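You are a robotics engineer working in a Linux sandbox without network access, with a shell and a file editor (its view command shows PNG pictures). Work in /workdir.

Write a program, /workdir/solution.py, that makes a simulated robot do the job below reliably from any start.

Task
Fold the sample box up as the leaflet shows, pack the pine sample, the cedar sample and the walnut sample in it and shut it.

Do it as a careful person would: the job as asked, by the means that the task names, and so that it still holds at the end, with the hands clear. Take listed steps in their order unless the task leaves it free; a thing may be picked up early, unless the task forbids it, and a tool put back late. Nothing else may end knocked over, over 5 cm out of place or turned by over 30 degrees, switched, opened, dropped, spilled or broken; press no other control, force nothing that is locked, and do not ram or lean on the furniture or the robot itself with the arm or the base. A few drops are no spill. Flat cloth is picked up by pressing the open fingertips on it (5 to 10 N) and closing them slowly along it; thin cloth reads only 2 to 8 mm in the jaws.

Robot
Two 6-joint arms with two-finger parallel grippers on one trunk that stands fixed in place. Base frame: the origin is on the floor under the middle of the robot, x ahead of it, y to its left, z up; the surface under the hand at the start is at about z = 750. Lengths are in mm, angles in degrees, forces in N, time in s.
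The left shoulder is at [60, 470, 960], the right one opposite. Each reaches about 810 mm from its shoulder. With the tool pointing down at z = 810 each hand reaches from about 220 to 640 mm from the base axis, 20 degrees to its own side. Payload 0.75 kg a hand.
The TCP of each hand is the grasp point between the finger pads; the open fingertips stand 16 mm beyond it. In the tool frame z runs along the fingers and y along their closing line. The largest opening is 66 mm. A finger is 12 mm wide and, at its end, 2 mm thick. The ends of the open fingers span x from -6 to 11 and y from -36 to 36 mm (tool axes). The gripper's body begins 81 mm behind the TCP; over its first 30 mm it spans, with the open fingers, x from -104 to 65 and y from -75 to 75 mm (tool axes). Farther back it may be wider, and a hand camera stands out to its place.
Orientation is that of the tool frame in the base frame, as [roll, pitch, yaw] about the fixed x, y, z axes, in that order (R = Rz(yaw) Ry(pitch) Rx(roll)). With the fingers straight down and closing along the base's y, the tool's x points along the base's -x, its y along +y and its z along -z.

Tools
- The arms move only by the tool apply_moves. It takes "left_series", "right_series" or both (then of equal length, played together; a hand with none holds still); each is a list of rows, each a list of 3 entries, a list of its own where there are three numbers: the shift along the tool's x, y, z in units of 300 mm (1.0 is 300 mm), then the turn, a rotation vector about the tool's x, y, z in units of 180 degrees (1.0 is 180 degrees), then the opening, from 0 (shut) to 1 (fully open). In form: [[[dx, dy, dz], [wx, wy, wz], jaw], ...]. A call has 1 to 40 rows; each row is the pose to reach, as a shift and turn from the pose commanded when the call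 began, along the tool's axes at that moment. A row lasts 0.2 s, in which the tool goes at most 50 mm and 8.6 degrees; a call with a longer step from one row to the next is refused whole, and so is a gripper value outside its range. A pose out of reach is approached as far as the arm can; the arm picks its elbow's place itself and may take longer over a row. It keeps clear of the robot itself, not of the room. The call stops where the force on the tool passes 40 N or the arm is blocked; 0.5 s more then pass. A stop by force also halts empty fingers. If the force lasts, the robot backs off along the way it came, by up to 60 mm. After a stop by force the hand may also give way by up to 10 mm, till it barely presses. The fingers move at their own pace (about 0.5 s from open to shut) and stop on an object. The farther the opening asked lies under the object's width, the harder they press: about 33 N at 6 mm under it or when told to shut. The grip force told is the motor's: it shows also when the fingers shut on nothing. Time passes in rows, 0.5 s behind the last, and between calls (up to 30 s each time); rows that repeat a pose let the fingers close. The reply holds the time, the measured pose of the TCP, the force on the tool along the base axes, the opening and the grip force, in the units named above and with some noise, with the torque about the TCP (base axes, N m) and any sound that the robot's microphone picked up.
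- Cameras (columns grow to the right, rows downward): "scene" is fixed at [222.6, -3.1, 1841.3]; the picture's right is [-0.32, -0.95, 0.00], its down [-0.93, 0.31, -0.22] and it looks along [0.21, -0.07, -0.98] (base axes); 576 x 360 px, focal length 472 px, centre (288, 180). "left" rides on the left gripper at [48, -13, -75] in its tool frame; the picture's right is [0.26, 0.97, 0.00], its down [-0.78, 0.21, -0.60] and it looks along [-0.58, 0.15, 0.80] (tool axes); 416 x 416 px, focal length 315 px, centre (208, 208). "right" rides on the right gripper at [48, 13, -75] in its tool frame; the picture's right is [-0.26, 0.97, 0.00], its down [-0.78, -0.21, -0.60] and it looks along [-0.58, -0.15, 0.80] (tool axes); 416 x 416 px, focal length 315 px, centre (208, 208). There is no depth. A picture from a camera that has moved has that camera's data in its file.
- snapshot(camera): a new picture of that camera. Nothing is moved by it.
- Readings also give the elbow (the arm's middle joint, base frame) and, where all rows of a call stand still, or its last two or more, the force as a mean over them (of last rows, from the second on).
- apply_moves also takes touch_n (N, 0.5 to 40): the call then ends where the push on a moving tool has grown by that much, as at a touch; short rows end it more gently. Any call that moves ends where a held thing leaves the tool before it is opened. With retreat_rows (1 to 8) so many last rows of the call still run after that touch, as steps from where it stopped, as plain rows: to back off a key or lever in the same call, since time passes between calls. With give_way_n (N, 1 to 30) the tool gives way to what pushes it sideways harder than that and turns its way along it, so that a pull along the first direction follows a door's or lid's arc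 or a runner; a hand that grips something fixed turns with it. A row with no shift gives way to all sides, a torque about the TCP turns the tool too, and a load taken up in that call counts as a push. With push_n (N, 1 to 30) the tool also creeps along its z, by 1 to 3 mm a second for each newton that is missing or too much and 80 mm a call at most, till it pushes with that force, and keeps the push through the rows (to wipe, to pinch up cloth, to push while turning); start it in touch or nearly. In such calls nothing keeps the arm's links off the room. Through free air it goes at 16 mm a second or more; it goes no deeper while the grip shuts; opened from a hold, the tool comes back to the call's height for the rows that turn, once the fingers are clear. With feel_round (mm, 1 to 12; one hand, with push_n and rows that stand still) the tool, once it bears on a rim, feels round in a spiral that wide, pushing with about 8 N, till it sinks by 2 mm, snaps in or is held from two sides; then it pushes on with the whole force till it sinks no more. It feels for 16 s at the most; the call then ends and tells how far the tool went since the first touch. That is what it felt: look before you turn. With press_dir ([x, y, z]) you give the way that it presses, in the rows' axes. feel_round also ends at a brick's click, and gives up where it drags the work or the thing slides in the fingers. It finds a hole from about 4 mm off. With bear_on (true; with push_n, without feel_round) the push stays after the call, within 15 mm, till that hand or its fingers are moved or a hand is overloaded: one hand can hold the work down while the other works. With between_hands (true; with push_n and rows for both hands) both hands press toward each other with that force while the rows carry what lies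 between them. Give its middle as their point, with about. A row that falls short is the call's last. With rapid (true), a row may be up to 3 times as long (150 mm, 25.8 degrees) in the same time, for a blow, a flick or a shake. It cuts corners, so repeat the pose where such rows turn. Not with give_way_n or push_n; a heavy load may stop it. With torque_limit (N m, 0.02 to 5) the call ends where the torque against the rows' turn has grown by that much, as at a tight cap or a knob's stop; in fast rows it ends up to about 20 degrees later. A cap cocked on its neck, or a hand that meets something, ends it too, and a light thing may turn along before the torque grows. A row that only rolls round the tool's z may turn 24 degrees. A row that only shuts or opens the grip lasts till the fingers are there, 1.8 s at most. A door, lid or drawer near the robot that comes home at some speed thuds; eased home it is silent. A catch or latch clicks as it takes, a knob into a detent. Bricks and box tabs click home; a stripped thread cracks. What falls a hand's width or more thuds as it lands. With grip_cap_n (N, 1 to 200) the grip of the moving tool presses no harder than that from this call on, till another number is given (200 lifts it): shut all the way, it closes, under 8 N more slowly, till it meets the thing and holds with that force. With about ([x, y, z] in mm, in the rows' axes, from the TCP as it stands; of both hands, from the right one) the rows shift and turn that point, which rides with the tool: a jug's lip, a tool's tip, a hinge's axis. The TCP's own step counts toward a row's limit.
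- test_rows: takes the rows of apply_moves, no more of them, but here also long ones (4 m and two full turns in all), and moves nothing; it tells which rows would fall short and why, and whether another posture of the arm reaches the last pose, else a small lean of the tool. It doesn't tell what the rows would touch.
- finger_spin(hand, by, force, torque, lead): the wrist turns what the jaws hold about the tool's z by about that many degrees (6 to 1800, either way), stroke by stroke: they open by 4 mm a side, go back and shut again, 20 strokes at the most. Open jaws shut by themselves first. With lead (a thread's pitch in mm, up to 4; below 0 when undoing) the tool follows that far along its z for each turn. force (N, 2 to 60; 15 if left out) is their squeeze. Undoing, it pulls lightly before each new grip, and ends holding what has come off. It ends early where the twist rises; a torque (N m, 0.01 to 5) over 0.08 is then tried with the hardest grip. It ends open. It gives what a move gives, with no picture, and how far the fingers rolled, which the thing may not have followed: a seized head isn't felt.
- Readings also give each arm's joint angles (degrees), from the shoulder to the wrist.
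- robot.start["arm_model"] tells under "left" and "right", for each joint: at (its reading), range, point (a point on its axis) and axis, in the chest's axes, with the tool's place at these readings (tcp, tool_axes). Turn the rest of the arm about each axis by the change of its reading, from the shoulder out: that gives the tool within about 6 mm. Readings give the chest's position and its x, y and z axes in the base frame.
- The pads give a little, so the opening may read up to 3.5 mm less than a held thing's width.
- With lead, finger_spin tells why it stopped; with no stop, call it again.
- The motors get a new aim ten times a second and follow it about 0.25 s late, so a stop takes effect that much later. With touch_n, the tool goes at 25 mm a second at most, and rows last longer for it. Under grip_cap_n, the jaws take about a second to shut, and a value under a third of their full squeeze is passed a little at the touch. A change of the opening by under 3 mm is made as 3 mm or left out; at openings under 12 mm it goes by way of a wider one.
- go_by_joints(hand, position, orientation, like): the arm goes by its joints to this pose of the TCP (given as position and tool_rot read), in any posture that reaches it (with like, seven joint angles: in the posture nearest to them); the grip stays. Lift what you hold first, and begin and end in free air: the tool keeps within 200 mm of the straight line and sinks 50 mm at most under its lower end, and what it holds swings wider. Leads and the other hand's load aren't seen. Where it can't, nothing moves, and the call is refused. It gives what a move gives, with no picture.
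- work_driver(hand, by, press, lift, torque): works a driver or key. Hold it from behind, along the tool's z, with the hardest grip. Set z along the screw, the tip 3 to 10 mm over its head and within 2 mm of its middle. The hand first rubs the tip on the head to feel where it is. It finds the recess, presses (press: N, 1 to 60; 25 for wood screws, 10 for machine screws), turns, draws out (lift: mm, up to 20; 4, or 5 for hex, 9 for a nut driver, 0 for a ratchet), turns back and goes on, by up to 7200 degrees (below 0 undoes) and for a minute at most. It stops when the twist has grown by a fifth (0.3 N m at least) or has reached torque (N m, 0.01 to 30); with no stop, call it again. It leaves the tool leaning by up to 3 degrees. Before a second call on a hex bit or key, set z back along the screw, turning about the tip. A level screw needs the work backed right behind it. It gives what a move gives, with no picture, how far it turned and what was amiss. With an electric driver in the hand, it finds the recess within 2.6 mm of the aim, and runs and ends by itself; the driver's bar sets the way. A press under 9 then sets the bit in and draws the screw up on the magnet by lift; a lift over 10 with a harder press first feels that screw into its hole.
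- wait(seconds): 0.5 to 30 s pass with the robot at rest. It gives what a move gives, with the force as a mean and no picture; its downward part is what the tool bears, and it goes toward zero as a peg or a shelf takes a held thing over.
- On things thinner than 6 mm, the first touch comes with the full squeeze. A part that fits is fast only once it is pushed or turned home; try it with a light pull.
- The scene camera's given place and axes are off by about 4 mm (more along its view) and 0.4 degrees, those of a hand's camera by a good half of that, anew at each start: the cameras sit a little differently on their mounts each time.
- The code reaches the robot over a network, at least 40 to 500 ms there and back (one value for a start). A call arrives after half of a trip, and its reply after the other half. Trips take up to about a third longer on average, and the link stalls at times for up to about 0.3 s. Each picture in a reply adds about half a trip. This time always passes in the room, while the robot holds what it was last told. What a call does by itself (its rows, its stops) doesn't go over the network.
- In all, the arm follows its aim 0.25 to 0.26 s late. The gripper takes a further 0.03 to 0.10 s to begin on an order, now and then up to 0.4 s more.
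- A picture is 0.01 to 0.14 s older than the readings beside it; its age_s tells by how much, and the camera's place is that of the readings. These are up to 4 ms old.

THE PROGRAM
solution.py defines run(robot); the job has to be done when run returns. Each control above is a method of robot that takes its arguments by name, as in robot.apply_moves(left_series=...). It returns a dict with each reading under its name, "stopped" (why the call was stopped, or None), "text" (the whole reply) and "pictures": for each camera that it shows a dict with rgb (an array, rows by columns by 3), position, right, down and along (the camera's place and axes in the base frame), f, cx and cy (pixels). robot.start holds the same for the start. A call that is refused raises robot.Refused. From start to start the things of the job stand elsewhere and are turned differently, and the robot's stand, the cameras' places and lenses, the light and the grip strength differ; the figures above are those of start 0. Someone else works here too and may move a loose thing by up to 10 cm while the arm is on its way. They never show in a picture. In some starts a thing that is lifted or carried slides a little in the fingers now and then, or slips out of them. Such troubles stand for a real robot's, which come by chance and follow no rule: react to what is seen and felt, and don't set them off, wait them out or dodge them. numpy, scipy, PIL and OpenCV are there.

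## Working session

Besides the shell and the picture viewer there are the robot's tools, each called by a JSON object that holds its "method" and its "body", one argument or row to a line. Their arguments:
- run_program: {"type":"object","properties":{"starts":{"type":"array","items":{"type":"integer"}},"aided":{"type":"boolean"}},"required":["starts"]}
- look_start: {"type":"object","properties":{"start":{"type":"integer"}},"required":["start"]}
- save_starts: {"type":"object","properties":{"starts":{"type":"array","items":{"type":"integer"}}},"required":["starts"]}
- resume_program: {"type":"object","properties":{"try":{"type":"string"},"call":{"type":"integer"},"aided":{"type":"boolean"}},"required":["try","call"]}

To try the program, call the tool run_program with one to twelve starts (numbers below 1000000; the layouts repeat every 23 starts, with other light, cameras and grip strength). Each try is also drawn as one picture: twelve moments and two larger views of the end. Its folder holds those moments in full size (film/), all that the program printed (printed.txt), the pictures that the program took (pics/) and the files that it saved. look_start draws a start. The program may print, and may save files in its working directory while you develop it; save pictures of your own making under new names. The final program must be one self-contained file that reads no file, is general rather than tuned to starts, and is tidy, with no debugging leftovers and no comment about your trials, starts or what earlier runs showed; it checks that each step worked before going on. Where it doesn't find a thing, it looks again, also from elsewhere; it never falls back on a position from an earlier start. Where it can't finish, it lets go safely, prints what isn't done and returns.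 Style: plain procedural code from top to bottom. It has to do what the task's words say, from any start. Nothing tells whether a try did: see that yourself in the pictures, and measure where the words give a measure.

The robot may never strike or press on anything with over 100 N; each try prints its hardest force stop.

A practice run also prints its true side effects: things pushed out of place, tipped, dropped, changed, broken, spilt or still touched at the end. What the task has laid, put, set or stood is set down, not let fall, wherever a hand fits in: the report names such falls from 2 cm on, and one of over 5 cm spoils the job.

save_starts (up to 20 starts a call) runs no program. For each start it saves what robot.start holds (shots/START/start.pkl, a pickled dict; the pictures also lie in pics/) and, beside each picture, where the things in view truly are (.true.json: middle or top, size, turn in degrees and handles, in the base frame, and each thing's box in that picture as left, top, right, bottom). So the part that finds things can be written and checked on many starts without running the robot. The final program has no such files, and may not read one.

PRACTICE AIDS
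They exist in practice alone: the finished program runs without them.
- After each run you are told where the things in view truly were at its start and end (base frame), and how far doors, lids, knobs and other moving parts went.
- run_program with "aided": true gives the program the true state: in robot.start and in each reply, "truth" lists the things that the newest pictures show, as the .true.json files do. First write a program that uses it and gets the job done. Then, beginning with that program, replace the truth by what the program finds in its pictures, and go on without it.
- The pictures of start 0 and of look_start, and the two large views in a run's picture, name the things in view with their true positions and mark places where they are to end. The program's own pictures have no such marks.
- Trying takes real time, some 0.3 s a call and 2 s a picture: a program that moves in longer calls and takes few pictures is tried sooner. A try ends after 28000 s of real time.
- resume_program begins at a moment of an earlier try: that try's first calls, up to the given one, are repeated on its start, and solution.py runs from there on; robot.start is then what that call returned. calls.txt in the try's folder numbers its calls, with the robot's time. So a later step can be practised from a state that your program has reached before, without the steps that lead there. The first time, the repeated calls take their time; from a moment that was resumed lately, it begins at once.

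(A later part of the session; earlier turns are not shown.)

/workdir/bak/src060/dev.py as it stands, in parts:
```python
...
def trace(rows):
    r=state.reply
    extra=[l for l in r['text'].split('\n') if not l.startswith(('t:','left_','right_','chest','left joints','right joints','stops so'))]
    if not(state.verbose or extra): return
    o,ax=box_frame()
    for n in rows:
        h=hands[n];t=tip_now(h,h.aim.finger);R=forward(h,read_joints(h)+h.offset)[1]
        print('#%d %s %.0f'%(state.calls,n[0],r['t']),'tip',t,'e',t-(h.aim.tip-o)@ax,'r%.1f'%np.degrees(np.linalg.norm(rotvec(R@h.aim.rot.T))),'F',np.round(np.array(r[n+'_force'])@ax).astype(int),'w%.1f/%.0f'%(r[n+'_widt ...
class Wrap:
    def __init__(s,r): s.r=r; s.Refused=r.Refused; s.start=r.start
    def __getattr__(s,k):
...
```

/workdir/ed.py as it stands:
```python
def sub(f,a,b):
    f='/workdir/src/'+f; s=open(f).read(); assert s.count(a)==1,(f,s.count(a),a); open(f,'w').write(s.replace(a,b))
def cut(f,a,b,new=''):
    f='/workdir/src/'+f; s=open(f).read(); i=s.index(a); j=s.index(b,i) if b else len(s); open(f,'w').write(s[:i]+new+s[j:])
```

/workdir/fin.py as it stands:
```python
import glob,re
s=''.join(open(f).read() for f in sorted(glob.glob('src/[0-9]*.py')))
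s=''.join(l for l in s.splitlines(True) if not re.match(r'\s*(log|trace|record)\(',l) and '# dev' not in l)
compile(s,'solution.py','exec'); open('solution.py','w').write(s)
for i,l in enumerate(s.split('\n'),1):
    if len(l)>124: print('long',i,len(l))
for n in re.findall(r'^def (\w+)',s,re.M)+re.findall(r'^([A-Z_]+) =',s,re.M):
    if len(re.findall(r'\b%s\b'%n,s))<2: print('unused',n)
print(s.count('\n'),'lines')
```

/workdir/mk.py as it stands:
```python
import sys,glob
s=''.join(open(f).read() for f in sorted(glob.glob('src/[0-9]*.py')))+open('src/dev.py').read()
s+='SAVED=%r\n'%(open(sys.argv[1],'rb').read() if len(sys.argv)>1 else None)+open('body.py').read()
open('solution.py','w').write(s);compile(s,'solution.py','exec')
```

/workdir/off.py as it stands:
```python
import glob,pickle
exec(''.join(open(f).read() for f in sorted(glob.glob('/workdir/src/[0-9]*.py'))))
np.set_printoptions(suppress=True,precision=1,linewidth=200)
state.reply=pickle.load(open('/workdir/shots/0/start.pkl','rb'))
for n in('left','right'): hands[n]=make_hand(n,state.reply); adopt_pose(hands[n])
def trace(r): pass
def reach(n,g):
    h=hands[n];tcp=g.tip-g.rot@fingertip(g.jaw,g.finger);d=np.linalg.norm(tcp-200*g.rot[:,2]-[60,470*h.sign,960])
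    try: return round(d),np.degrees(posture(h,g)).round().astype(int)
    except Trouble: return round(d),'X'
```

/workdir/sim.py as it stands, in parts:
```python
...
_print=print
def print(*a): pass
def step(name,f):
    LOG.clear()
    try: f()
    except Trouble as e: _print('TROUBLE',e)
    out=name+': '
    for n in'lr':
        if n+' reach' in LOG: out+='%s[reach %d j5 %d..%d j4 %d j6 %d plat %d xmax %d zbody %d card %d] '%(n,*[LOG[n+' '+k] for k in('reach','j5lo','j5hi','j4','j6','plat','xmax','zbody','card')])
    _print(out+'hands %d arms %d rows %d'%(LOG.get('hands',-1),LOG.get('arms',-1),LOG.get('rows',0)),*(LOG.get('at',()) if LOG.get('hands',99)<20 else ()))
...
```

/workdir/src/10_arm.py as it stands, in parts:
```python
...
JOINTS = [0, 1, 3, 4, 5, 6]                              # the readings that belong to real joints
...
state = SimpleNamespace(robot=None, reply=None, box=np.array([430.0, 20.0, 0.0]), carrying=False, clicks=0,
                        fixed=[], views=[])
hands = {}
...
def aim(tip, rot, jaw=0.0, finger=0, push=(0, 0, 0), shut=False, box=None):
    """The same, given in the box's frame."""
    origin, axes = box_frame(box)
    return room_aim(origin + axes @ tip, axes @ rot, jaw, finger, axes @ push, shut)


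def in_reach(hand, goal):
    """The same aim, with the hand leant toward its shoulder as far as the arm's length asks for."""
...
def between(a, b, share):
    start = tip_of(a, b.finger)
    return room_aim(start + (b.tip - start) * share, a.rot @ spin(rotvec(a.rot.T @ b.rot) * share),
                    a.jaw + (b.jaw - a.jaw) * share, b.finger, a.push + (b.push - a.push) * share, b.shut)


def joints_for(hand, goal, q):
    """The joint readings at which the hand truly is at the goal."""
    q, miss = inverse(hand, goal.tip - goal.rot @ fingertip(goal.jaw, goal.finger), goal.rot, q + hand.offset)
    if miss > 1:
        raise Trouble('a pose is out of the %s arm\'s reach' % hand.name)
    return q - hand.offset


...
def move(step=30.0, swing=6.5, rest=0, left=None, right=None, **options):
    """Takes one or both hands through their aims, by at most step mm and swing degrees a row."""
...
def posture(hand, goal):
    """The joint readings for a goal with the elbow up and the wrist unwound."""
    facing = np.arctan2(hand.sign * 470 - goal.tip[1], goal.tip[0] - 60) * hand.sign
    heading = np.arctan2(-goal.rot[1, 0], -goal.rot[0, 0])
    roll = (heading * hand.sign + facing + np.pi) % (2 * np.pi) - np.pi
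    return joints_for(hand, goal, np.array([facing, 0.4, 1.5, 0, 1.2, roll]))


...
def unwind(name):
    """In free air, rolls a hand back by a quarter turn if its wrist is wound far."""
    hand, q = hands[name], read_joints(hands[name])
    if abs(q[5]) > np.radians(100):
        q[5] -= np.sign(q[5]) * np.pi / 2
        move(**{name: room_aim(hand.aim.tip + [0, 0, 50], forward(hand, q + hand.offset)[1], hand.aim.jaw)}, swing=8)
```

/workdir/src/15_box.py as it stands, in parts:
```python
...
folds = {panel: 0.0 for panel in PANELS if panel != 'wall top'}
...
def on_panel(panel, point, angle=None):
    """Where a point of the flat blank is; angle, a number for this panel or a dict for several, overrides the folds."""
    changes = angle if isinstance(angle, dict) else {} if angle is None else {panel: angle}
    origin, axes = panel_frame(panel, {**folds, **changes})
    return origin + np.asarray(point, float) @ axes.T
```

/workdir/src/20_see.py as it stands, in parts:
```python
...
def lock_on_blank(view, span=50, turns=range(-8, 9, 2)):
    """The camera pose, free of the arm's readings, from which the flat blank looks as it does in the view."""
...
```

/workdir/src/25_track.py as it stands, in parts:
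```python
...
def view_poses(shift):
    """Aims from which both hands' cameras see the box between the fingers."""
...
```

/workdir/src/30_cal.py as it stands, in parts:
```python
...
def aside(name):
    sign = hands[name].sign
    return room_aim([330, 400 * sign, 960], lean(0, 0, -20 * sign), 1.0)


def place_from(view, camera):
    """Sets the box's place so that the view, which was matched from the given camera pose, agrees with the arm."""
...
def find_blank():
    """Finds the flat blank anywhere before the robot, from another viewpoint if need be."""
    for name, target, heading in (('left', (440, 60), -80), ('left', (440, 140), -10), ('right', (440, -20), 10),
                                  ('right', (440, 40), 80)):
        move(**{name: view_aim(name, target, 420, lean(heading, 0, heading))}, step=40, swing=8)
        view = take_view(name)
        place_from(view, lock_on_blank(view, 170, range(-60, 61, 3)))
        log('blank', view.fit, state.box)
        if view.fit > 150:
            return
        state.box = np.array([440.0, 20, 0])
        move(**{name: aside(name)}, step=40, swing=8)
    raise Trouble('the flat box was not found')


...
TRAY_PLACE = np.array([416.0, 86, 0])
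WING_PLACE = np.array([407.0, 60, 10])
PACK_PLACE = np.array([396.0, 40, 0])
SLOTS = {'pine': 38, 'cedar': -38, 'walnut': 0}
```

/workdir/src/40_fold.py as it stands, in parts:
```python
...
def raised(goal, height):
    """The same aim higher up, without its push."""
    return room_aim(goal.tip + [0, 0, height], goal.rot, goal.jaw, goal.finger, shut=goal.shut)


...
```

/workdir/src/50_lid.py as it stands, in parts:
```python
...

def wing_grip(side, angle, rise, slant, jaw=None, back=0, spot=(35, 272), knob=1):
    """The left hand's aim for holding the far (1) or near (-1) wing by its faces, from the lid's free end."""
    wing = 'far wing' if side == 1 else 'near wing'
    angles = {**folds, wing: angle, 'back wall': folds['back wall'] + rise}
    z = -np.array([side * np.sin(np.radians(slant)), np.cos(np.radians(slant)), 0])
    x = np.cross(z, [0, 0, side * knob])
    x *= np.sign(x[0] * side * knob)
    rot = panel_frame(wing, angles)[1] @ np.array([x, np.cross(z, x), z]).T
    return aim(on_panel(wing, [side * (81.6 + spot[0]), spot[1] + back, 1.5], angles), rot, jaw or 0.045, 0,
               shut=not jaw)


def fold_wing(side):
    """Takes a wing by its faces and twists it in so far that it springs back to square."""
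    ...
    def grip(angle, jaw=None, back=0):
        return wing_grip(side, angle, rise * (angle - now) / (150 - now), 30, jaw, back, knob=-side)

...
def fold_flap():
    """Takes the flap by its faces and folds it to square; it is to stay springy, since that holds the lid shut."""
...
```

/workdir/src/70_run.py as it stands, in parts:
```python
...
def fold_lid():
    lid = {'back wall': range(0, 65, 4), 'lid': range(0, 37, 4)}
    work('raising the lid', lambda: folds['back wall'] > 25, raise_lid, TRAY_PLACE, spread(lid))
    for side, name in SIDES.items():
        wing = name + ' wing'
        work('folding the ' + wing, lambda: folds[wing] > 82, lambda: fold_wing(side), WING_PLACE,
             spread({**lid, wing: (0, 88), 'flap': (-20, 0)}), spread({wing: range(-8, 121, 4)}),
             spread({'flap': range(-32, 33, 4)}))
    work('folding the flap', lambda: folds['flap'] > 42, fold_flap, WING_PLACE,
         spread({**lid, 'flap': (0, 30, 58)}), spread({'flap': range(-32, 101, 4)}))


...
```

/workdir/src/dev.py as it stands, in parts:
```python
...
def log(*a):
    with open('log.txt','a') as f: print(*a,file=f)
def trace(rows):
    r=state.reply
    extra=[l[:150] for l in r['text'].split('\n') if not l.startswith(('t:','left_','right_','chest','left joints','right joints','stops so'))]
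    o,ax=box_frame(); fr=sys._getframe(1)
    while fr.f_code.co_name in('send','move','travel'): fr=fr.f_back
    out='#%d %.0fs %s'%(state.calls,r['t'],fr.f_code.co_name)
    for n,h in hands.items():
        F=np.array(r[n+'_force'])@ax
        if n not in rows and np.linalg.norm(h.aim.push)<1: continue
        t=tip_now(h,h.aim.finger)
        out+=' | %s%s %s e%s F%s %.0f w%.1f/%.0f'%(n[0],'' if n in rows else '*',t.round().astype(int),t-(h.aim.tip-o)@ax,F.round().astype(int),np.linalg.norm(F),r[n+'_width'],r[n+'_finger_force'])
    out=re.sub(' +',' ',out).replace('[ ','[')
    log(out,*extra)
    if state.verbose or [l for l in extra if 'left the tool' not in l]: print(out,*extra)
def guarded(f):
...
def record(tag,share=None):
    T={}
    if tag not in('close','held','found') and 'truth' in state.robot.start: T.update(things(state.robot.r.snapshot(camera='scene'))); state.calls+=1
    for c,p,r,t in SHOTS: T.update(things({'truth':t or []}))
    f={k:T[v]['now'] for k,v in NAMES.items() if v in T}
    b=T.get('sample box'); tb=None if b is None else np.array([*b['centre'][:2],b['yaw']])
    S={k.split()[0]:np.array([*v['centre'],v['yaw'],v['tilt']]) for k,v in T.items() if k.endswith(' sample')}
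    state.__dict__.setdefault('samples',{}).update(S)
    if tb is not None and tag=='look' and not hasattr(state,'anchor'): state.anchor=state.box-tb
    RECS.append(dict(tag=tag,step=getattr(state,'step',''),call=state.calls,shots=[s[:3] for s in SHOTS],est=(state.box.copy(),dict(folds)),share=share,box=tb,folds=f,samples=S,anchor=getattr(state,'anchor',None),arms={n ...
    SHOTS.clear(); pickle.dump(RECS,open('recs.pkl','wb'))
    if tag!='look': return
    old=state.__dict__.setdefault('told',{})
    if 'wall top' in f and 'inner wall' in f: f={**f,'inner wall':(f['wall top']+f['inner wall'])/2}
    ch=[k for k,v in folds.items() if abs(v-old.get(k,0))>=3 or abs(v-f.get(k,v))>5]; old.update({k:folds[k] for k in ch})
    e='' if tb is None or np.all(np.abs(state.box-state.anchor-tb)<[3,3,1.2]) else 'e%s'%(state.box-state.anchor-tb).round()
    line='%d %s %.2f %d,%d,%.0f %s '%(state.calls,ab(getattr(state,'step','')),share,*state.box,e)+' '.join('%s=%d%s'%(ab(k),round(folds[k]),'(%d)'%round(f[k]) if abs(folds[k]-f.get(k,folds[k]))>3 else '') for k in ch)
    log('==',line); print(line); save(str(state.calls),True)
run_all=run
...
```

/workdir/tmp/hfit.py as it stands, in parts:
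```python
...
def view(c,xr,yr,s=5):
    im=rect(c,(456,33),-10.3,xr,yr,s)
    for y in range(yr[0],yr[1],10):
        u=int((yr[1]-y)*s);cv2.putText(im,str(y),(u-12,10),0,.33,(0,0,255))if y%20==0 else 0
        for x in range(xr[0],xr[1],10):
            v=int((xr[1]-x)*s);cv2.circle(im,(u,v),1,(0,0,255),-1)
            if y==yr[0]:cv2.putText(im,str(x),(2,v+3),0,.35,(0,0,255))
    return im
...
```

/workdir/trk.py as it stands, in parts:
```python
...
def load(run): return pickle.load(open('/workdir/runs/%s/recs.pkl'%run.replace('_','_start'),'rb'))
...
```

```bash
cd /workdir && python3 fin.py
```

```text
unused run
1575 lines
```

```bash
cd /workdir && cat > tmp/t10.py <<'E'
exec(open('sim.py').read())
state.fixed=['x']
for k in folds:
    if 'side' in k or 'ear' in k or 'front' in k or 'inner' in k: folds[k]=90
h=hands['left']
def path(place,slant,slope,end,d):
    state.box=np.array(place,float)+d
    folds.update({'back wall':slope-16,'lid':16,'flap':-15,'far wing':87,'near wing':0})
    rise=end-slope
    g=lambda a,jaw=None,back=0: in_reach(h,wing_grip(-1,a,rise*a/150,slant,jaw,back,knob=1))
    P=[view_poses(0)['left'],raised(g(45,.6,130),30),g(45,.6,110),g(0,.6,50),g(0)]+[g(a) for a in np.linspace(0,155,8)[1:]]+[g(100,.5),g(95,.5,50),g(70,.5,130),view_poses(0)['left']]
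    q=posture(h,P[0]); Q=[]
    for a,b in zip(P,P[1:]):
        for s in (.25,.5,.75,1):
            q=joints_for(h,between(a,b,s),q); Q.append(q)
    Q=np.degrees(Q); return np.abs(Q[:,5]).max(),np.abs(Q[:,4]).min(),np.abs(Q[:,3]).max(),Q[:,2].max(),Q[:,4].max()
for place in ([407,60,10],[420,40,10],[420,20,10],[420,20,0],[430,20,-10],[430,40,-10]):
  for slant in (22,30,38):
    R=[]
    for slope in (46,53,62):
      for d in ([6,-6,3],[-6,6,3],[-6,6,-3]):
        try: R.append(path(place,slant,slope,50,d))
        except Trouble: R.append((999,0,0,0,0))
    R=np.array(R); _print(place,slant,'j6 %d j5min %d j4 %d j3 %d j5max %d'%(R[:,0].max(),R[:,1].min(),R[:,2].max(),R[:,3].max(),R[:,4].max()),R[:,0].round())
E
python3 tmp/t10.py
```

```text
[407, 60, 10] 22 j6 231 j5min 0 j4 221 j3 167 j5max 114 [231. 232. 151. 156. 155. 150. 156. 154. 150.]
[407, 60, 10] 30 j6 411 j5min 7 j4 394 j3 169 j5max 114 [213. 210. 412. 172. 171. 175. 158. 157. 153.]
[407, 60, 10] 38 j6 218 j5min 13 j4 141 j3 171 j5max 114 [209. 209. 219. 182. 181. 183. 160. 159. 155.]
[420, 40, 10] 22 j6 229 j5min 0 j4 222 j3 164 j5max 115 [228. 229. 153. 159. 157. 153. 158. 157. 152.]
[420, 40, 10] 30 j6 409 j5min 6 j4 395 j3 165 j5max 115 [214. 212. 409. 174. 173. 181. 161. 159. 155.]
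[420, 40, 10] 38 j6 219 j5min 16 j4 142 j3 168 j5max 115 [209. 209. 219. 182. 182. 185. 163. 161. 158.]
[420, 20, 10] 22 j6 229 j5min 0 j4 152 j3 162 j5max 116 [229. 227. 156. 161. 160. 155. 161. 159. 155.]
[420, 20, 10] 30 j6 226 j5min 5 j4 216 j3 163 j5max 116 [211. 211. 226. 173. 174. 179. 163. 162. 158.]
[420, 20, 10] 38 j6 216 j5min 21 j4 136 j3 165 j5max 116 [208. 208. 217. 181. 181. 185. 165. 163. 160.]
[420, 20, 0] 22 j6 154 j5min 7 j4 124 j3 158 j5max 116 [155. 153. 150. 154. 153. 150. 154. 152. 149.]
[420, 20, 0] 30 j6 409 j5min 1 j4 394 j3 162 j5max 116 [408. 410. 153. 208. 206. 153. 157. 155. 152.]
[420, 20, 0] 38 j6 418 j5min 4 j4 388 j3 165 j5max 116 [229. 229. 418. 193. 192. 418. 159. 158. 155.]
[430, 20, -10] 22 j6 149 j5min 22 j4 90 j3 146 j5max 120 [150. 148. 145. 149. 148. 145. 149. 147. 145.]
[430, 20, -10] 30 j6 152 j5min 10 j4 113 j3 152 j5max 120 [153. 151. 148. 153. 151. 148. 152. 150. 148.]
[430, 20, -10] 38 j6 424 j5min 3 j4 386 j3 156 j5max 120 [155. 154. 151. 423. 425. 150. 155. 153. 150.]
[430, 40, -10] 22 j6 147 j5min 23 j4 86 j3 147 j5max 119 [148. 146. 143. 147. 146. 143. 147. 145. 142.]
[430, 40, -10] 30 j6 150 j5min 11 j4 108 j3 153 j5max 119 [151. 149. 146. 150. 149. 146. 150. 148. 145.]
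[430, 40, -10] 38 j6 247 j5min 1 j4 205 j3 158 j5max 119 [153. 151. 148. 246. 247. 148. 155. 155. 148.]
```

```bash
cd /workdir && python3 - <<'E'
s=open('tmp/t10.py').read()
s=s.replace("knob=1))","knob=KN))").replace("for place in ([407,60,10],[420,40,10],[420,20,10],[420,20,0],[430,20,-10],[430,40,-10]):\n  for slant in (22,30,38):","for KN,place in ((-1,[407,60,10]),(-1,[420,40,10]),(-1,[420,40,-10]),(1,[410,40,-10]),(1,[410,30,-14]),(1,[400,40,-6])):\n  for slant in (22,27,32):").replace("_print(place","_print(KN,place")
open('tmp/t11.py','w').write(s)
E
python3 tmp/t11.py; cat > tmp/w.py <<'E'
exec(open('trk.py').read())
import sys
for run in sys.argv[1].split(','):
    print(run,[(''.join(w[0] for w in r['step'].split()),round(r['est'][1]['back wall']+r['est'][1]['lid']),round(r['est'][1]['far wing'])) for r in load(run) if r['tag']=='look' and ('wing' in r['step'] or 'raising the lid' in r['step'])])
E
python3 tmp/w.py 073_202,074_200,074_201,074_203,074_204,078_300,078_303,078_304
```

```text
-1 [407, 60, 10] 22 j6 257 j5min 1 j4 221 j3 168 j5max 114 [247. 109. 257.  83.  83. 171.  82.  81. 111.]
-1 [407, 60, 10] 27 j6 437 j5min 3 j4 395 j3 169 j5max 114 [ 69.  69. 438.  62.  62. 119.  67.  66.  92.]
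-1 [407, 60, 10] 32 j6 249 j5min 2 j4 213 j3 170 j5max 114 [ 59.  60. 250.  56.  57.  76.  54.  55.  73.]
-1 [420, 40, 10] 22 j6 264 j5min 1 j4 158 j3 164 j5max 115 [ 87.  88. 265.  78.  78. 181.  82.  81. 109.]
-1 [420, 40, 10] 27 j6 434 j5min 5 j4 396 j3 165 j5max 115 [ 67.  67. 434.  61.  60. 109.  67.  66.  90.]
-1 [420, 40, 10] 32 j6 246 j5min 6 j4 214 j3 166 j5max 115 [ 57.  58. 247.  55.  55.  72.  54.  53.  72.]
-1 [420, 40, -10] 22 j6 243 j5min 22 j4 89 j3 150 j5max 118 [243. 244. 242. 221. 222. 226. 178. 180. 197.]
-1 [420, 40, -10] 27 j6 253 j5min 14 j4 102 j3 154 j5max 118 [253. 254. 250. 233. 233. 235. 175. 177. 202.]
-1 [420, 40, -10] 32 j6 266 j5min 6 j4 118 j3 157 j5max 118 [266. 266. 260. 253. 252. 247. 166. 168. 210.]
1 [410, 40, -10] 22 j6 146 j5min 22 j4 89 j3 151 j5max 117 [147. 145. 142. 147. 145. 142. 146. 145. 142.]
1 [410, 40, -10] 27 j6 148 j5min 15 j4 102 j3 154 j5max 117 [149. 147. 144. 149. 147. 144. 148. 147. 144.]
1 [410, 40, -10] 32 j6 150 j5min 7 j4 117 j3 158 j5max 117 [151. 149. 146. 150. 149. 146. 150. 148. 145.]
1 [410, 30, -14] 22 j6 146 j5min 25 j4 83 j3 146 j5max 119 [146. 145. 142. 146. 144. 142. 145. 144. 141.]
1 [410, 30, -14] 27 j6 148 j5min 18 j4 94 j3 149 j5max 119 [148. 146. 144. 148. 146. 143. 147. 146. 143.]
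1 [410, 30, -14] 32 j6 149 j5min 10 j4 108 j3 153 j5max 119 [150. 148. 145. 150. 148. 145. 149. 148. 145.]
1 [400, 40, -6] 22 j6 148 j5min 17 j4 99 j3 157 j5max 116 [149. 147. 144. 148. 147. 144. 148. 146. 143.]
1 [400, 40, -6] 27 j6 150 j5min 9 j4 116 j3 160 j5max 116 [151. 149. 146. 150. 149. 146. 150. 148. 145.]
1 [400, 40, -6] 32 j6 238 j5min 1 j4 210 j3 163 j5max 116 [153. 151. 148. 239. 151. 148. 152. 150. 147.]
073_202 [('rtl', 57, 0), ('ftfw', 54, 0), ('ftfw', 52, 88), ('ftnw', 52, 88), ('ftnw', 52, 87), ('ftnw', 51, 87)]
074_200 [('rtl', 58, 0), ('ftfw', 56, 0), ('ftfw', 56, 88), ('ftnw', 53, 88)]
074_201 [('rtl', 59, 0), ('ftfw', 57, 0), ('ftfw', 57, 87), ('ftnw', 52, 87)]
074_203 [('rtl', 60, 0), ('ftfw', 57, 0), ('ftfw', 57, 86), ('ftnw', 53, 86)]
074_204 [('rtl', 58, 0), ('ftfw', 56, 0), ('ftfw', 57, 86), ('ftnw', 52, 86)]
078_300 [('rtl', 59, 0), ('ftfw', 57, 0), ('ftfw', 55, 85), ('ftnw', 53, 86)]
078_303 [('rtl', 59, 0), ('ftfw', 57, 0), ('ftfw', 55, 88), ('ftnw', 51, 88)]
078_304 [('rtl', 58, 0), ('ftfw', 56, 0), ('ftfw', 56, 88), ('ftnw', 52, 88)]
```

```bash
cd /workdir && cat > tmp/e.py <<'E'
from ed import *
sub('30_cal.py','''WING_PLACE = np.array([407.0, 60, 10])
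''','''WING_PLACES = {1: np.array([407.0, 60, 10]), -1: np.array([410.0, 35, -14])}
''')
sub('70_run.py','lambda: fold_wing(side), WING_PLACE,','lambda: fold_wing(side), WING_PLACES[side],')
sub('70_run.py','fold_flap, WING_PLACE,','fold_flap, PACK_PLACE,')
sub('50_lid.py','''(150 - now), 30, jaw, back, knob=-side)''','''(150 - now), 30 if side == 1 else 27, jaw, back)''')
sub('50_lid.py','''def wing_grip(side, angle, rise, slant, jaw=None, back=0, spot=(35, 272), knob=1):''','''def wing_grip(side, angle, rise, slant, jaw=None, back=0):''')
sub('50_lid.py','''    x = np.cross(z, [0, 0, side * knob])
    x *= np.sign(x[0] * side * knob)
''','''    x = np.cross(z, [0, 0, 1])
''')
sub('50_lid.py','''    return aim(on_panel(wing, [side * (81.6 + spot[0]), spot[1] + back, 1.5], angles), rot, jaw or 0.045, 0,
               shut=not jaw)
''','''    return aim(on_panel(wing, [side * 116.6, 272 + back, 1.5], angles), rot, jaw or 0.045, shut=not jaw)
''')
E
python3 - <<'E'
import numpy as np
for side in (1,-1):
    knob=-side
    z=-np.array([side*np.sin(.5),np.cos(.5),0]); x=np.cross(z,[0,0,side*knob]); x*=np.sign(x[0]*side*knob); print(x,np.cross(z,[0,0,1]))
E
python3 tmp/e.py; cat > tmp/t9.py <<'E'
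exec(open('sim.py').read())
def settle(*a): pass
def check_grip(*a): pass
def look(*a): unwind("left"); unwind("right"); move(**view_poses(0), step=40, swing=8)
state.fixed=['x']
for k in folds:
    if 'side' in k or 'ear' in k or 'front' in k or 'inner' in k: folds[k]=90
for d in ([0,0,0],[9,-11,4],[-9,11,-4],[9,11,-4]):
  for n in hands: place(n,aside(n))
  state.box=WING_PLACES[-1]+d
  folds.update({'back wall':38,'lid':17,'flap':-15,'far wing':87,'near wing':0})
  look()
  step('near',lambda:(fold_wing(-1),look())); folds['near wing']=87; folds['back wall']=36
  state.box=PACK_PLACE+d
  step('flap',lambda:(fold_flap(),look()))
E
python3 tmp/t9.py
```

```text
[-0.87758256  0.47942554 -0.        ] [-0.87758256  0.47942554  0.        ]
[-0.87758256 -0.47942554 -0.        ] [-0.87758256 -0.47942554  0.        ]
near: l[reach 562 j5 24..118 j4 72 j6 144 plat 84 xmax 395 zbody 160 card 1] r[reach 517 j5 53..87 j4 13 j6 77 plat 120 xmax 382 zbody 86 card 34] hands 186 arms 193 rows 143
flap: l[reach 560 j5 58..118 j4 42 j6 65 plat 153 xmax 406 zbody 104 card 0] r[reach 537 j5 51..93 j4 15 j6 61 plat 110 xmax 385 zbody 86 card 34] hands 90 arms 136 rows 121
near: l[reach 565 j5 18..119 j4 76 j6 148 plat 79 xmax 385 zbody 160 card 1] r[reach 516 j5 52..88 j4 13 j6 70 plat 136 xmax 396 zbody 86 card 34] hands 186 arms 193 rows 143
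flap: l[reach 562 j5 55..118 j4 43 j6 61 plat 141 xmax 399 zbody 104 card 0] r[reach 550 j5 50..96 j4 14 j6 57 plat 124 xmax 402 zbody 86 card 34] hands 90 arms 136 rows 120
near: l[reach 553 j5 29..117 j4 68 j6 141 plat 93 xmax 405 zbody 160 card 1] r[reach 523 j5 54..87 j4 13 j6 82 plat 105 xmax 369 zbody 86 card 34] hands 186 arms 193 rows 142
flap: l[reach 551 j5 59..116 j4 41 j6 66 plat 158 xmax 412 zbody 104 card 0] r[reach 529 j5 52..90 j4 15 j6 68 plat 94 xmax 372 zbody 86 card 34] hands 90 arms 136 rows 120
near: l[reach 565 j5 30..119 j4 67 j6 142 plat 105 xmax 423 zbody 160 card 1] r[reach 532 j5 56..88 j4 13 j6 80 plat 123 xmax 387 zbody 86 card 34] hands 186 arms 193 rows 142
flap: l[reach 564 j5 60..118 j4 41 j6 67 plat 175 xmax 430 zbody 104 card 0] r[reach 538 j5 54..92 j4 15 j6 65 plat 112 xmax 390 zbody 86 card 34] hands 90 arms 136 rows 120
```

```bash
cd /workdir && cat > tmp/e.py <<'E'
from ed import *
sub('30_cal.py','''        place_from(view, lock_on_blank(view, 170, range(-60, 61, 3)))
        log('blank', view.fit, state.box)
        if view.fit > 150:
            return
        state.box = np.array([440.0, 20, 0])
''','''        camera = lock_on_blank(view, 170, range(-60, 61, 3))
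        log('blank', view.fit, state.box)
        if view.fit > 150:
            place_from(view, camera)
            return
''')
sub('dev.py',"log('==',line); print(line);","log('==',line); (share<.8 or state.verbose) and print(line);")
sub('dev.py',"""    out=re.sub(' +',' ',out)""","""    for n in rows:
        q=np.array(r[n+'_joint angles'])[JOINTS]; L=np.degrees(hands[n].limits); m=np.minimum(q-L[:,0],L[:,1]-q)
        if m.min()<9: extra.append('NEAR LIMIT %s %s'%(n,q))
        if np.linalg.norm(r[n+'_force'])>34: extra.append('HIGH FORCE')
    out=re.sub(' +',' ',out)""")
sub('dev.py',"if 'left the tool' not in l]","if 'left the tool' not in l and 'click' not in l]")
E
python3 tmp/e.py; python3 mk.py
```

```text
(no output)
```

{"method": "run_program", "body": {
  "starts": [305,306,307],
  "aided": true
}}

```text
start 305: the program ran to its end; ended at 980 s after 485 calls; force stops 0; side effects: none; picture: runs/080_start305/film.png
truly, at the start (base frame, mm): sample box middle [488.0, -5.0, 751.0], turned 12.0 degrees; pine sample middle [309.0, -184.0, 763.0], turned -80.0 degrees; sample box inside top [488.0, -3.0, 753.0], turned 12.0 degrees; cedar sample middle [484.0, -326.0, 763.0], turned -90.0 degrees; walnut sample middle [587.0, -314.0, 763.0], turned -108.0 degrees; sample box left back ear middle [354.0, 86.0, 751.0], turned to 0.0 degrees (shut 90.0, open 0.0); sample box left side middle [378.0, -28.0, 751.0], turned to 0.0 degrees (shut 90.0, open 0.0); sample box left lid wing middle [340.0, 202.0, 751.0], turned to 0.0 degrees (shut 90.0, open 0.0); sample box left front ear middle [403.0, -143.0, 751.0], turned to -0.0 degrees (shut 90.0, open 0.0); sample box back wall middle [464.0, 110.0, 751.0], turned to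 -0.0 degrees (shut 90.0, open 0.0); sample box inner wall middle [524.0, -176.0, 751.0], turned to 0.0 degrees (shut 90.0, open 0.0); sample box wall top middle [518.0, -148.0, 751.0], turned to -0.0 degrees (shut 90.0, open 0.0); sample box lid middle [441.0, 219.0, 751.0], turned to 0.0 degrees (shut 90.0, open 0.0); sample box front wall middle [512.0, -120.0, 751.0], turned to -0.0 degrees (shut 90.0, open 0.0); sample box right back ear middle [573.0, 132.0, 751.0], turned to 0.0 degrees (shut 90.0, open 0.0); sample box lid flap middle [418.0, 324.0, 751.0], turned to 0.0 degrees (shut 90.0, open 0.0)
truly, at the end (base frame, mm): sample box wall top middle [399.0, -47.0, 803.0], turned to 89.2 degrees (shut 90.0, open 0.0); sample box front wall middle [399.0, -50.0, 777.0], turned to 89.5 degrees (shut 90.0, open 0.0); sample box inner wall middle [399.0, -44.0, 777.0], turned to 91.1 degrees (shut 90.0, open 0.0); sample box lid flap middle [399.0, -39.0, 780.0], turned to 85.5 degrees (shut 90.0, open 0.0); sample box lid middle [400.0, 48.0, 802.0], turned to 93.1 degrees (shut 90.0, open 0.0); sample box right side middle [487.0, 40.0, 777.0], turned to 89.9 degrees (shut 90.0, open 0.0); sample box left lid wing middle [318.0, 46.0, 782.0], turned to 88.0 degrees (shut 90.0, open 0.0); sample box left side middle [314.0, 42.0, 777.0], turned to 89.9 degrees (shut 90.0, open 0.0); sample box back wall middle [402.0, 134.0, 777.0], turned to 87.5 degrees (shut 90.0, open 0.0); leaflet middle [746.0, 11.0, 883.0], turned -83.0 degrees
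truly, parts that move: sample box left back ear turns from 90 (shut) to 0 (open) degrees: 0 at the start, -78.2 to 154.1 on the way, 89.5 at the end; sample box left side turns from 90 (shut) to 0 (open) degrees: 0 at the start, 0 to 160.8 on the way, 89.9 at the end; sample box left lid wing turns from 90 (shut) to 0 (open) degrees: 0 at the start, 0 to 150.3 on the way, 88 at the end; sample box left front ear turns from 90 (shut) to 0 (open) degrees: -0 at the start, -78.2 to 154.4 on the way, 89.6 at the end; sample box back wall turns from 90 (shut) to 0 (open) degrees: -0 at the start, -0.5 to 90.6 on the way, 87.5 at the end; sample box inner wall turns from 90 (shut) to 0 (open) degrees: 0 at the start, 0 to 110.2 on the way, 91.1 at the end; sample box wall top turns from 90 (shut) to 0 (open) degrees: -0 at the start, -0 to 96.4 on the way, 89.2 at the end; sample box lid turns from 90 (shut) to 0 (open) degrees: 0 at the start, -1.2 to 93.1 on the way, 93.1 at the end
| l [138 8 3] e[2.1 2.9 1. ] F[18 -8 -3] 20 w66.1/0 | r* [-43 3 6] e[-3.4 -0.7 -0. ] F[-3 3 21] 21 w0.0/18 NEAR LIMIT left [ 28.6  61.2  50.2  34.4  66.7 -68.7]
#91 161s hold_down | r [46 -26 7] e[-0.5 -0.6 2. ] F[-11 -11 12] 20 w0.0/18 NEAR LIMIT right [ 45.6  61.7  50.9  32.2  44.2 -59.4]
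#92 162s bear | r [45 -26 7] e[-0.1 -0. -0.1] F[2 3 11] 11 w0.0/18 NEAR LIMIT right [ 45.8  61.6  50.9  31.   44.  -59.2]
#93 163s bear | r [45 -26 7] e[-0.7 -0.8 -0.2] F[0 -2 20] 20 w0.0/18 NEAR LIMIT right [ 46.   61.5  50.9  29.9  44.2 -59. ]
#128 249s take_side | r [83 -76 23] e[-0.8 -0.1 0.5] F[-2 0 3] 4 w43.0/0 NEAR LIMIT right [ 38.   62.4  46.3  36.3  56.4 -73. ]
#129 250s take_side | r [87 -76 22] e[-1.9 0.4 -0.3] F[-18 -11 3] 21 w2.1/23 NEAR LIMIT right [ 37.8  63.5  44.2  35.9  57.4 -72.4]
#130 251s bear | r [87 -76 21] e[0. -0.4 -0.3] F[3 3 12] 13 w2.1/23 NEAR LIMIT right [ 38.1  63.4  44.2  34.6  57.2 -72.4]
#136 271s bear | r [86 -77 21] e[-0.8 0. 0.1] F[-7 -5 -1] 8 w2.1/23 NEAR LIMIT right [ 38.2  63.1  44.5  34.1  57.2 -72.4]
#137 272s leave_side | r [88 -76 24] e[-0.3 -0.1 1.6] F[-12 -8 3] 15 w32.9/0 NEAR LIMIT right [ 37.8  63.6  43.5  35.3  57.8 -71.7]
#167 332s fold_ear | l* [87 47 20] e[-0.8 1.1 -1.9] F[-1 0 12] 12 w2.1/23 | r [116 -118 82] e[-0.9 -0.7 0.4] F[-18 -11 1] 21 w52.5/0 NEAR LIMIT right [ 32.9  61.6  34.8  35.4  78.9 -63.1]
#168 334s fold_ear | l* [87 47 20] e[-0.8 1.1 -1.9] F[0 0 12] 12 w2.1/23 | r [118 -118 13] e[0.3 -0. 1.3] F[2 2 4] 5 w52.5/0 NEAR LIMIT right [ 32.8  66.   39.8  37.4  70.  -68.9]
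#208 426s roll_front | l* [-3 78 5] e[-0.2 0.3 -0.1] F[3 -3 18] 18 w0.0/18 | r [-3 -59 13] e[-2.8 4. 4.2] F[-11 -15 4] 19 w36.4/1 NEAR LIMIT right [ 58.1  61.6  43.1 -14.4  75.2  57.5]
#288 598s look | l [-60 298 368] e[0.2 0. -1.5] F[-12 2 -8] 15 w65.8/0 | r [10 -200 270] e[-2. 0.1 -0.3] F[-1 0 -5] 5 w63.3/0 NEAR LIMIT left [ 24.3  15.8  55.3  -8.4 117.7 -69.8]
#311 652s look | l [-60 300 368] e[0.1 1.9 -2.4] F[-7 2 -5] 9 w64.4/0 | r [11 -199 271] e[-1.4 0.2 1.3] F[-1 0 -6] 6 w65.5/0 NEAR LIMIT left [ 24.1  15.8  55.7  -8.5 117.9 -70. ]
#399 826s pack | r [37 6 18] e[-1.3 -0.3 -0.1] F[-11 -14 9] 20 w37.1/23 NEAR LIMIT right [ 49.3  61.6  43.7  15.5  60.9 -47.6]
#400 828s pack | r [39 8 19] e[1.5 2.2 1.3] F[-13 -16 1] 21 w37.1/23 NEAR LIMIT right [ 49.3  62.3  42.   15.3  61.6 -47.5]
#401 829s pack | r [37 6 15] e[-1.1 -0.2 -3.3] F[15 18 -6] 24 w45.8/0 NEAR LIMIT right [ 49.3  62.   43.6  15.5  60.7 -47.6]
The box is folded, packed and shut.

start 306: the program ran to its end; ended at 912 s after 476 calls; force stops 0; side effects: none; picture: runs/080_start306/film.png
truly, at the start (base frame, mm): sample box middle [474.0, 46.0, 751.0], turned 8.0 degrees; pine sample middle [334.0, -297.0, 763.0], turned -104.0 degrees; sample box inside top [474.0, 48.0, 753.0], turned 8.0 degrees; cedar sample middle [439.0, -285.0, 763.0], turned -111.0 degrees; walnut sample middle [590.0, -323.0, 763.0], turned -52.0 degrees; sample box left side middle [363.0, 30.0, 751.0], turned to 0.0 degrees (shut 90.0, open 0.0); sample box left front ear middle [381.0, -86.0, 751.0], turned to -0.0 degrees (shut 90.0, open 0.0); sample box left back ear middle [346.0, 145.0, 751.0], turned to 0.0 degrees (shut 90.0, open 0.0); sample box front wall middle [491.0, -70.0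, 751.0], turned to -0.0 degrees (shut 90.0, open 0.0); sample box back wall middle [457.0, 162.0, 751.0], turned to -0.0 degrees (shut 90.0, open 0.0); sample box wall top middle [496.0, -98.0, 751.0], turned to -0.0 degrees (shut 90.0, open 0.0); sample box inner wall middle [500.0, -126.0, 751.0], turned to 0.0 degrees (shut 90.0, open 0.0); sample box right side middle [585.0, 63.0, 751.0], turned to 0.0 degrees (shut 90.0, open 0.0); sample box left lid wing middle [339.0, 261.0, 751.0], turned to 0.0 degrees (shut 90.0, open 0.0); sample box right front ear middle [602.0, -54.0, 751.0], turned to -0.0 degrees (shut 90.0, open 0.0); sample box right back ear middle [568.0, 178.0, 751.0], turned to 0.0 degrees (shut 90.0, open 0.0)
truly, at the end (base frame, mm): sample box wall top middle [403.0, -43.0, 803.0], turned to 88.0 degrees (shut 90.0, open 0.0); sample box front wall middle [403.0, -46.0, 777.0], turned to 89.5 degrees (shut 90.0, open 0.0); sample box inner wall middle [403.0, -40.0, 778.0], turned to 92.3 degrees (shut 90.0, open 0.0); sample box lid flap middle [403.0, -35.0, 775.0], turned to 84.0 degrees (shut 90.0, open 0.0); sample box lid middle [402.0, 52.0, 799.0], turned to 94.5 degrees (shut 90.0, open 0.0); sample box right side middle [488.0, 46.0, 777.0], turned to 90.1 degrees (shut 90.0, open 0.0); sample box right lid wing middle [485.0, 51.0, 779.0], turned to 88.3 degrees (shut 90.0, open 0.0); sample box left side middle [315.0, 44.0, 777.0], turned to 89.8 degrees (shut 90.0, open 0.0); sample box left lid wing middle [319.0, 49.0, 779.0], turned to 88.4 degrees (shut 90.0, open 0.0); sample box back wall middle [401.0, 138.0, 777.0], turned to 87.6 degrees (shut 90.0, open 0.0); leaflet middle [736.0, 59.0, 883.0], turned -88.0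 degrees
truly, parts that move: sample box left side turns from 90 (shut) to 0 (open) degrees: 0 at the start, 0 to 161 on the way, 89.8 at the end; sample box left front ear turns from 90 (shut) to 0 (open) degrees: -0 at the start, -78.8 to 148.3 on the way, 89.6 at the end; sample box left back ear turns from 90 (shut) to 0 (open) degrees: 0 at the start, -78.7 to 160.7 on the way, 89.5 at the end; sample box front wall turns from 90 (shut) to 0 (open) degrees: -0 at the start, -0.1 to 90.8 on the way, 89.5 at the end; sample box back wall turns from 90 (shut) to 0 (open) degrees: -0 at the start, -0.5 to 90.6 on the way, 87.6 at the end; sample box wall top turns from 90 (shut) to 0 (open) degrees: -0 at the start, -0 to 96.4 on the way, 88 at the end; sample box inner wall turns from 90 (shut) to 0 (open) degrees: 0 at the start, 0 to 112.4 on the way, 92.3 at the end; sample box right side turns from 90 (shut) to 0 (open) degrees: 0 at the start, 0 to 160.7 on the way, 90.1 at the end
26 5] e[-0.1 -0.4 -0.4] F[2 3 11] 11 w0.0/26 NEAR LIMIT right [ 46.1  61.8  50.   32.   41.3 -56.5]
#75 129s bear | r [44 -27 5] e[-1. -0.9 -0.6] F[12 8 18] 22 w0.0/25 NEAR LIMIT right [ 46.3  61.7  50.1  30.9  41.5 -56.5]
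#124 232s take_side | r [87 -75 22] e[-1.3 1.5 0.2] F[-15 -11 4] 19 w1.7/33 NEAR LIMIT right [ 38.   61.6  47.4  37.   51.  -68. ]
#125 233s bear | r [88 -75 22] e[0.4 -0. -0.6] F[3 4 13] 14 w1.9/33 NEAR LIMIT right [ 38.2  61.6  47.2  36.   50.8 -67.9]
#131 252s bear | r [88 -75 23] e[0.3 0.2 1.6] F[4 3 1] 5 w1.7/33 NEAR LIMIT right [ 38.3  61.5  47.1  35.3  51.1 -67.7]
#132 254s leave_side | r [85 -79 14] e[-3.2 -2.7 -8.1] F[-7 -4 3] 9 w32.9/0 NEAR LIMIT right [ 37.8  62.1  47.8  36.7  51.2 -68.4]
#165 314s fold_ear | l* [87 45 21] e[0.2 0. -0.4] F[7 -5 12] 15 w1.7/33 | r [118 -118 80] e[1.4 -0. -2. ] F[-2 1 1] 2 w51.9/0 NEAR LIMIT right [ 32.7  62.   34.2  36.8  73.9 -58.5]
#166 316s fold_ear | l* [87 45 21] e[0.2 0.1 -0.4] F[7 -4 11] 14 w1.7/33 | r [118 -120 13] e[1.3 -2.1 1.5] F[2 1 4] 5 w51.9/0 NEAR LIMIT right [ 32.8  65.1  40.9  38.1  64.7 -64.1]
#206 405s roll_front | l* [-4 77 5] e[-0.6 0.6 -0.3] F[1 -2 17] 17 w0.0/26 | r [-3 -60 13] e[-2.6 3.4 3.7] F[-11 -16 4] 20 w36.9/1 NEAR LIMIT right [ 57.9  64.2  37.4 -13.1  74.7  60.9]
#207 408s roll_front | l* [-4 78 6] e[-0. 1.3 0.2] F[1 0 4] 4 w0.0/25 | r [0 -81 13] e[0.4 -1.2 1.8] F[9 13 -1] 15 w14.8/0 stopped in row 7 (right hand): the held thing left the tool; the commanded pose is now the measured one NEAR LIMIT right [ 57.1  61.6  43.  -13.5  71.6  61.4]
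#208 409s roll_front | l [-4 77 5] e[0. 1.2 -0.3] F[0 -1 18] 18 w0.0/26 | r [0 -82 16] e[0.2 -1.5 4.9] F[-5 -6 -1] 8 w15.0/0 NEAR LIMIT right [ 57.2  61.5  42.5 -13.5  72.4  61.3]
#227 446s roll_front | l* [-4 76 5] e[-0.2 0.2 -0.2] F[0 -1 18] 18 w0.0/26 | r [-1 -63 9] e[-1.5 0. 0.1] F[-11 -18 2] 21 w36.9/0 NEAR LIMIT right [ 57.7  64.6  37.3 -13.2  73.5  60. ]
#228 448s roll_front | l* [-4 76 5] e[-0.2 0.3 -0.2] F[0 -1 18] 18 w0.0/26 | r [0 -83 8] e[-0.5 -2.9 -3.2] F[13 19 -5] 24 w15.4/0 NEAR LIMIT right [ 57.1  64.1  38.9 -13.1  73.8  60. ]
#311 612s look | l [-60 298 370] e[-0. 0.3 -0.1] F[-11 1 -8] 13 w63.5/0 | r [12 -200 270] e[0.3 -0. 0. ] F[0 0 -6] 6 w63.5/0 NEAR LIMIT left [ 23.9  16.1  54.6  -8.  118.4 -71.5]
#333 663s look | l [-58 299 369] e[1.1 0.8 -0.7] F[-4 1 -3] 5 w65.5/0 | r [11 -200 269] e[-0. 0.2 -0.8] F[0 2 -5] 5 w65.9/0 NEAR LIMIT left [ 23.5  15.8  55.1  -7.9 118.2 -71.4]
The box is folded, packed and shut.

start 307: the program ran to its end; ended at 974 s after 432 calls; force stops 0; side effects: none; picture: runs/080_start307/film.png
truly, at the start (base frame, mm): sample box middle [452.0, 20.0, 751.0], turned 0.0 degrees; pine sample middle [316.0, -282.0, 763.0], turned -103.0 degrees; sample box inside top [452.0, 22.0, 753.0], turned 0.0 degrees; cedar sample middle [440.0, -281.0, 763.0], turned -108.0 degrees; walnut sample middle [534.0, -278.0, 763.0], turned -90.0 degrees; sample box inner wall middle [451.0, -154.0, 751.0], turned to 0.0 degrees (shut 90.0, open 0.0); sample box left side middle [340.0, 21.0, 751.0], turned to 0.0 degrees (shut 90.0, open 0.0); sample box wall top middle [451.0, -126.0, 751.0], turned to -0.0 degrees (shut 90.0, open 0.0); sample box left back ear middle [340.0, 137.0, 751.0], turned to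 0.0 degrees (shut 90.0, open 0.0); sample box front wall middle [451.0, -97.0, 751.0], turned to -0.0 degrees (shut 90.0, open 0.0); sample box left front ear middle [339.0, -97.0, 751.0], turned to -0.0 degrees (shut 90.0, open 0.0); sample box back wall middle [452.0, 137.0, 751.0], turned to -0.0 degrees (shut 90.0, open 0.0); sample box right front ear middle [563.0, -98.0, 751.0], turned to -0.0 degrees (shut 90.0, open 0.0); sample box left lid wing middle [351.0, 253.0, 751.0], turned to 0.0 degrees (shut 90.0, open 0.0); sample box lid middle [453.0, 249.0, 751.0], turned to 0.0 degrees (shut 90.0, open 0.0); sample box right side middle [564.0, 19.0, 751.0], turned to 0.0 degrees (shut 90.0, open 0.0)
truly, at the end (base frame, mm): sample box wall top middle [399.0, -49.0, 802.0], turned to 94.1 degrees (shut 90.0, open 0.0); sample box front wall middle [399.0, -53.0, 777.0], turned to 89.5 degrees (shut 90.0, open 0.0); sample box lid flap middle [399.0, -42.0, 781.0], turned to 85.8 degrees (shut 90.0, open 0.0); sample box inner wall middle [399.0, -46.0, 777.0], turned to 86.4 degrees (shut 90.0, open 0.0); sample box lid middle [400.0, 46.0, 802.0], turned to 92.5 degrees (shut 90.0, open 0.0); sample box left lid wing middle [317.0, 44.0, 782.0], turned to 88.0 degrees (shut 90.0, open 0.0); sample box right side middle [486.0, 38.0, 777.0], turned to 89.9 degrees (shut 90.0, open 0.0); sample box left side middle [313.0, 40.0, 777.0], turned to 89.9 degrees (shut 90.0, open 0.0); sample box back wall middle [401.0, 132.0, 777.0], turned to 87.5 degrees (shut 90.0, open 0.0); leaflet middle [732.0, 46.0, 883.0], turned -85.0 degrees
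truly, parts that move: sample box inner wall turns from 90 (shut) to 0 (open) degrees: 0 at the start, 0 to 109.8 on the way, 86.4 at the end; sample box left side turns from 90 (shut) to 0 (open) degrees: 0 at the start, 0 to 161.2 on the way, 89.9 at the end; sample box wall top turns from 90 (shut) to 0 (open) degrees: -0 at the start, -0 to 96.6 on the way, 94.1 at the end; sample box left back ear turns from 90 (shut) to 0 (open) degrees: 0 at the start, -78.8 to 159.2 on the way, 89.5 at the end; sample box front wall turns from 90 (shut) to 0 (open) degrees: -0 at the start, -0.1 to 91.1 on the way, 89.5 at the end; sample box left front ear turns from 90 (shut) to 0 (open) degrees: -0 at the start, -78.9 to 152 on the way, 89.6 at the end; sample box back wall turns from 90 (shut) to 0 (open) degrees: -0 at the start, -0.2 to 90.6 on the way, 87.5 at the end; sample box right front ear turns from 90 (shut) to 0 (open) degrees: -0 at the start, -78.9 to 164.1 on the way, 89.6 at the end
-25 8] e[0.1 -0.3 3.5] F[-9 -10 12] 18 w0.0/26 NEAR LIMIT right [ 47.   61.2  51.7  27.9  44.1 -57.2]
#73 149s bear | r [46 -25 8] e[-0.3 -0.2 -0. ] F[7 7 10] 14 w0.0/26 NEAR LIMIT right [ 47.2  61.1  51.7  27.   44.  -57.3]
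#109 246s take_side | r [82 -77 21] e[-1.6 -1.2 -1.1] F[-9 -6 4] 12 w42.4/0 NEAR LIMIT right [ 39.   61.9  47.7  32.   56.4 -71. ]
#110 247s settle | r [86 -75 24] e[1.8 0.8 1.5] F[-14 -9 3] 17 w42.4/0 NEAR LIMIT right [ 39.   62.2  46.7  32.   56.3 -71. ]
#111 248s settle | r [83 -76 20] e[-0.9 -0.2 -2. ] F[3 3 1] 4 w42.4/0 NEAR LIMIT right [ 39.   62.2  47.4  32.2  56.3 -71.1]
#112 249s settle | r [82 -76 20] e[-2.2 -0.4 -2. ] F[4 2 0] 4 w42.4/0 NEAR LIMIT right [ 38.9  62.3  47.4  32.7  56.7 -71.2]
#113 250s settle | r [84 -77 21] e[0.3 -0.6 -0.9] F[-2 -1 -3] 4 w42.4/0 NEAR LIMIT right [ 38.9  62.3  47.   32.2  56.6 -71. ]
#114 252s take_side | r [88 -75 23] e[-0.6 0.9 0.8] F[-15 -11 3] 18 w1.8/33 NEAR LIMIT right [ 38.8  63.3  44.6  31.8  57.7 -70.5]
#115 253s bear | r [88 -75 23] e[0.1 -0.3 -0.1] F[0 1 11] 11 w1.8/33 NEAR LIMIT right [ 38.9  63.1  45.   31.5  57.4 -70.6]
#121 274s bear | r [88 -76 23] e[0. -0. -0.1] F[0 1 -1] 1 w1.8/33 NEAR LIMIT right [ 38.9  63.   45.2  31.2  57.4 -70.6]
#122 276s leave_side | r [89 -75 23] e[1.1 0.6 1.3] F[-1 0 1] 2 w32.8/0 NEAR LIMIT right [ 38.7  63.   45.4  32.3  56.9 -70.7]
#153 343s fold_ear | l* [87 47 21] e[0.1 1.4 -1.6] F[1 -2 11] 11 w1.8/33 | r [117 -119 84] e[-0.2 -1.5 1.7] F[-16 -9 1] 18 w52.4/0 NEAR LIMIT right [ 33.8  62.5  33.3  31.3  78.9 -60.4]
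#154 345s fold_ear | l* [87 47 21] e[-0. 1.6 -1.6] F[1 -2 10] 10 w1.8/33 | r [117 -120 14] e[0.5 -1.7 2.1] F[2 1 3] 4 w52.4/0 NEAR LIMIT right [ 33.8  66.   40.1  33.5  68.9 -66.8]
#194 446s roll_front | l* [-3 77 5] e[0.1 1.1 -0.3] F[4 -4 16] 17 w0.0/24 | r [-2 -58 15] e[-1.6 5.3 6.2] F[-10 -13 4] 17 w36.4/0 NEAR LIMIT right [ 58.9  65.2  35.8 -18.2  79.2  57.8]
#195 449s roll_front | l* [-3 77 5] e[0. 1.3 -0.3] F[3 -3 17] 18 w0.0/24 | r [-1 -76 17] e[-0.6 4.4 6.3] F[-3 -4 -1] 5 w16.4/10 NEAR LIMIT right [ 58.4  62.6  40.9 -18.3  76.6  58.7]
#278 639s look | l [-60 297 369] e[0.1 -0.6 -0.9] F[-12 2 -9] 15 w66.0/0 | r [10 -201 271] e[-1.6 -1.2 0.8] F[-1 1 -4] 5 w63.6/0 NEAR LIMIT left [ 24.8  16.3  54.6  -8.  118.2 -69.4]
#299 695s look | l [-60 298 370] e[-0.1 -0.1 -0.3] F[-12 2 -9] 15 w64.2/0 | r [10 -201 271] e[-1.8 -0.8 0.7] F[-1 1 -4] 4 w66.0/0 NEAR LIMIT left [ 24.5  16.1  54.8  -7.8 118.2 -69.4]
The box is folded, packed and shut.
```

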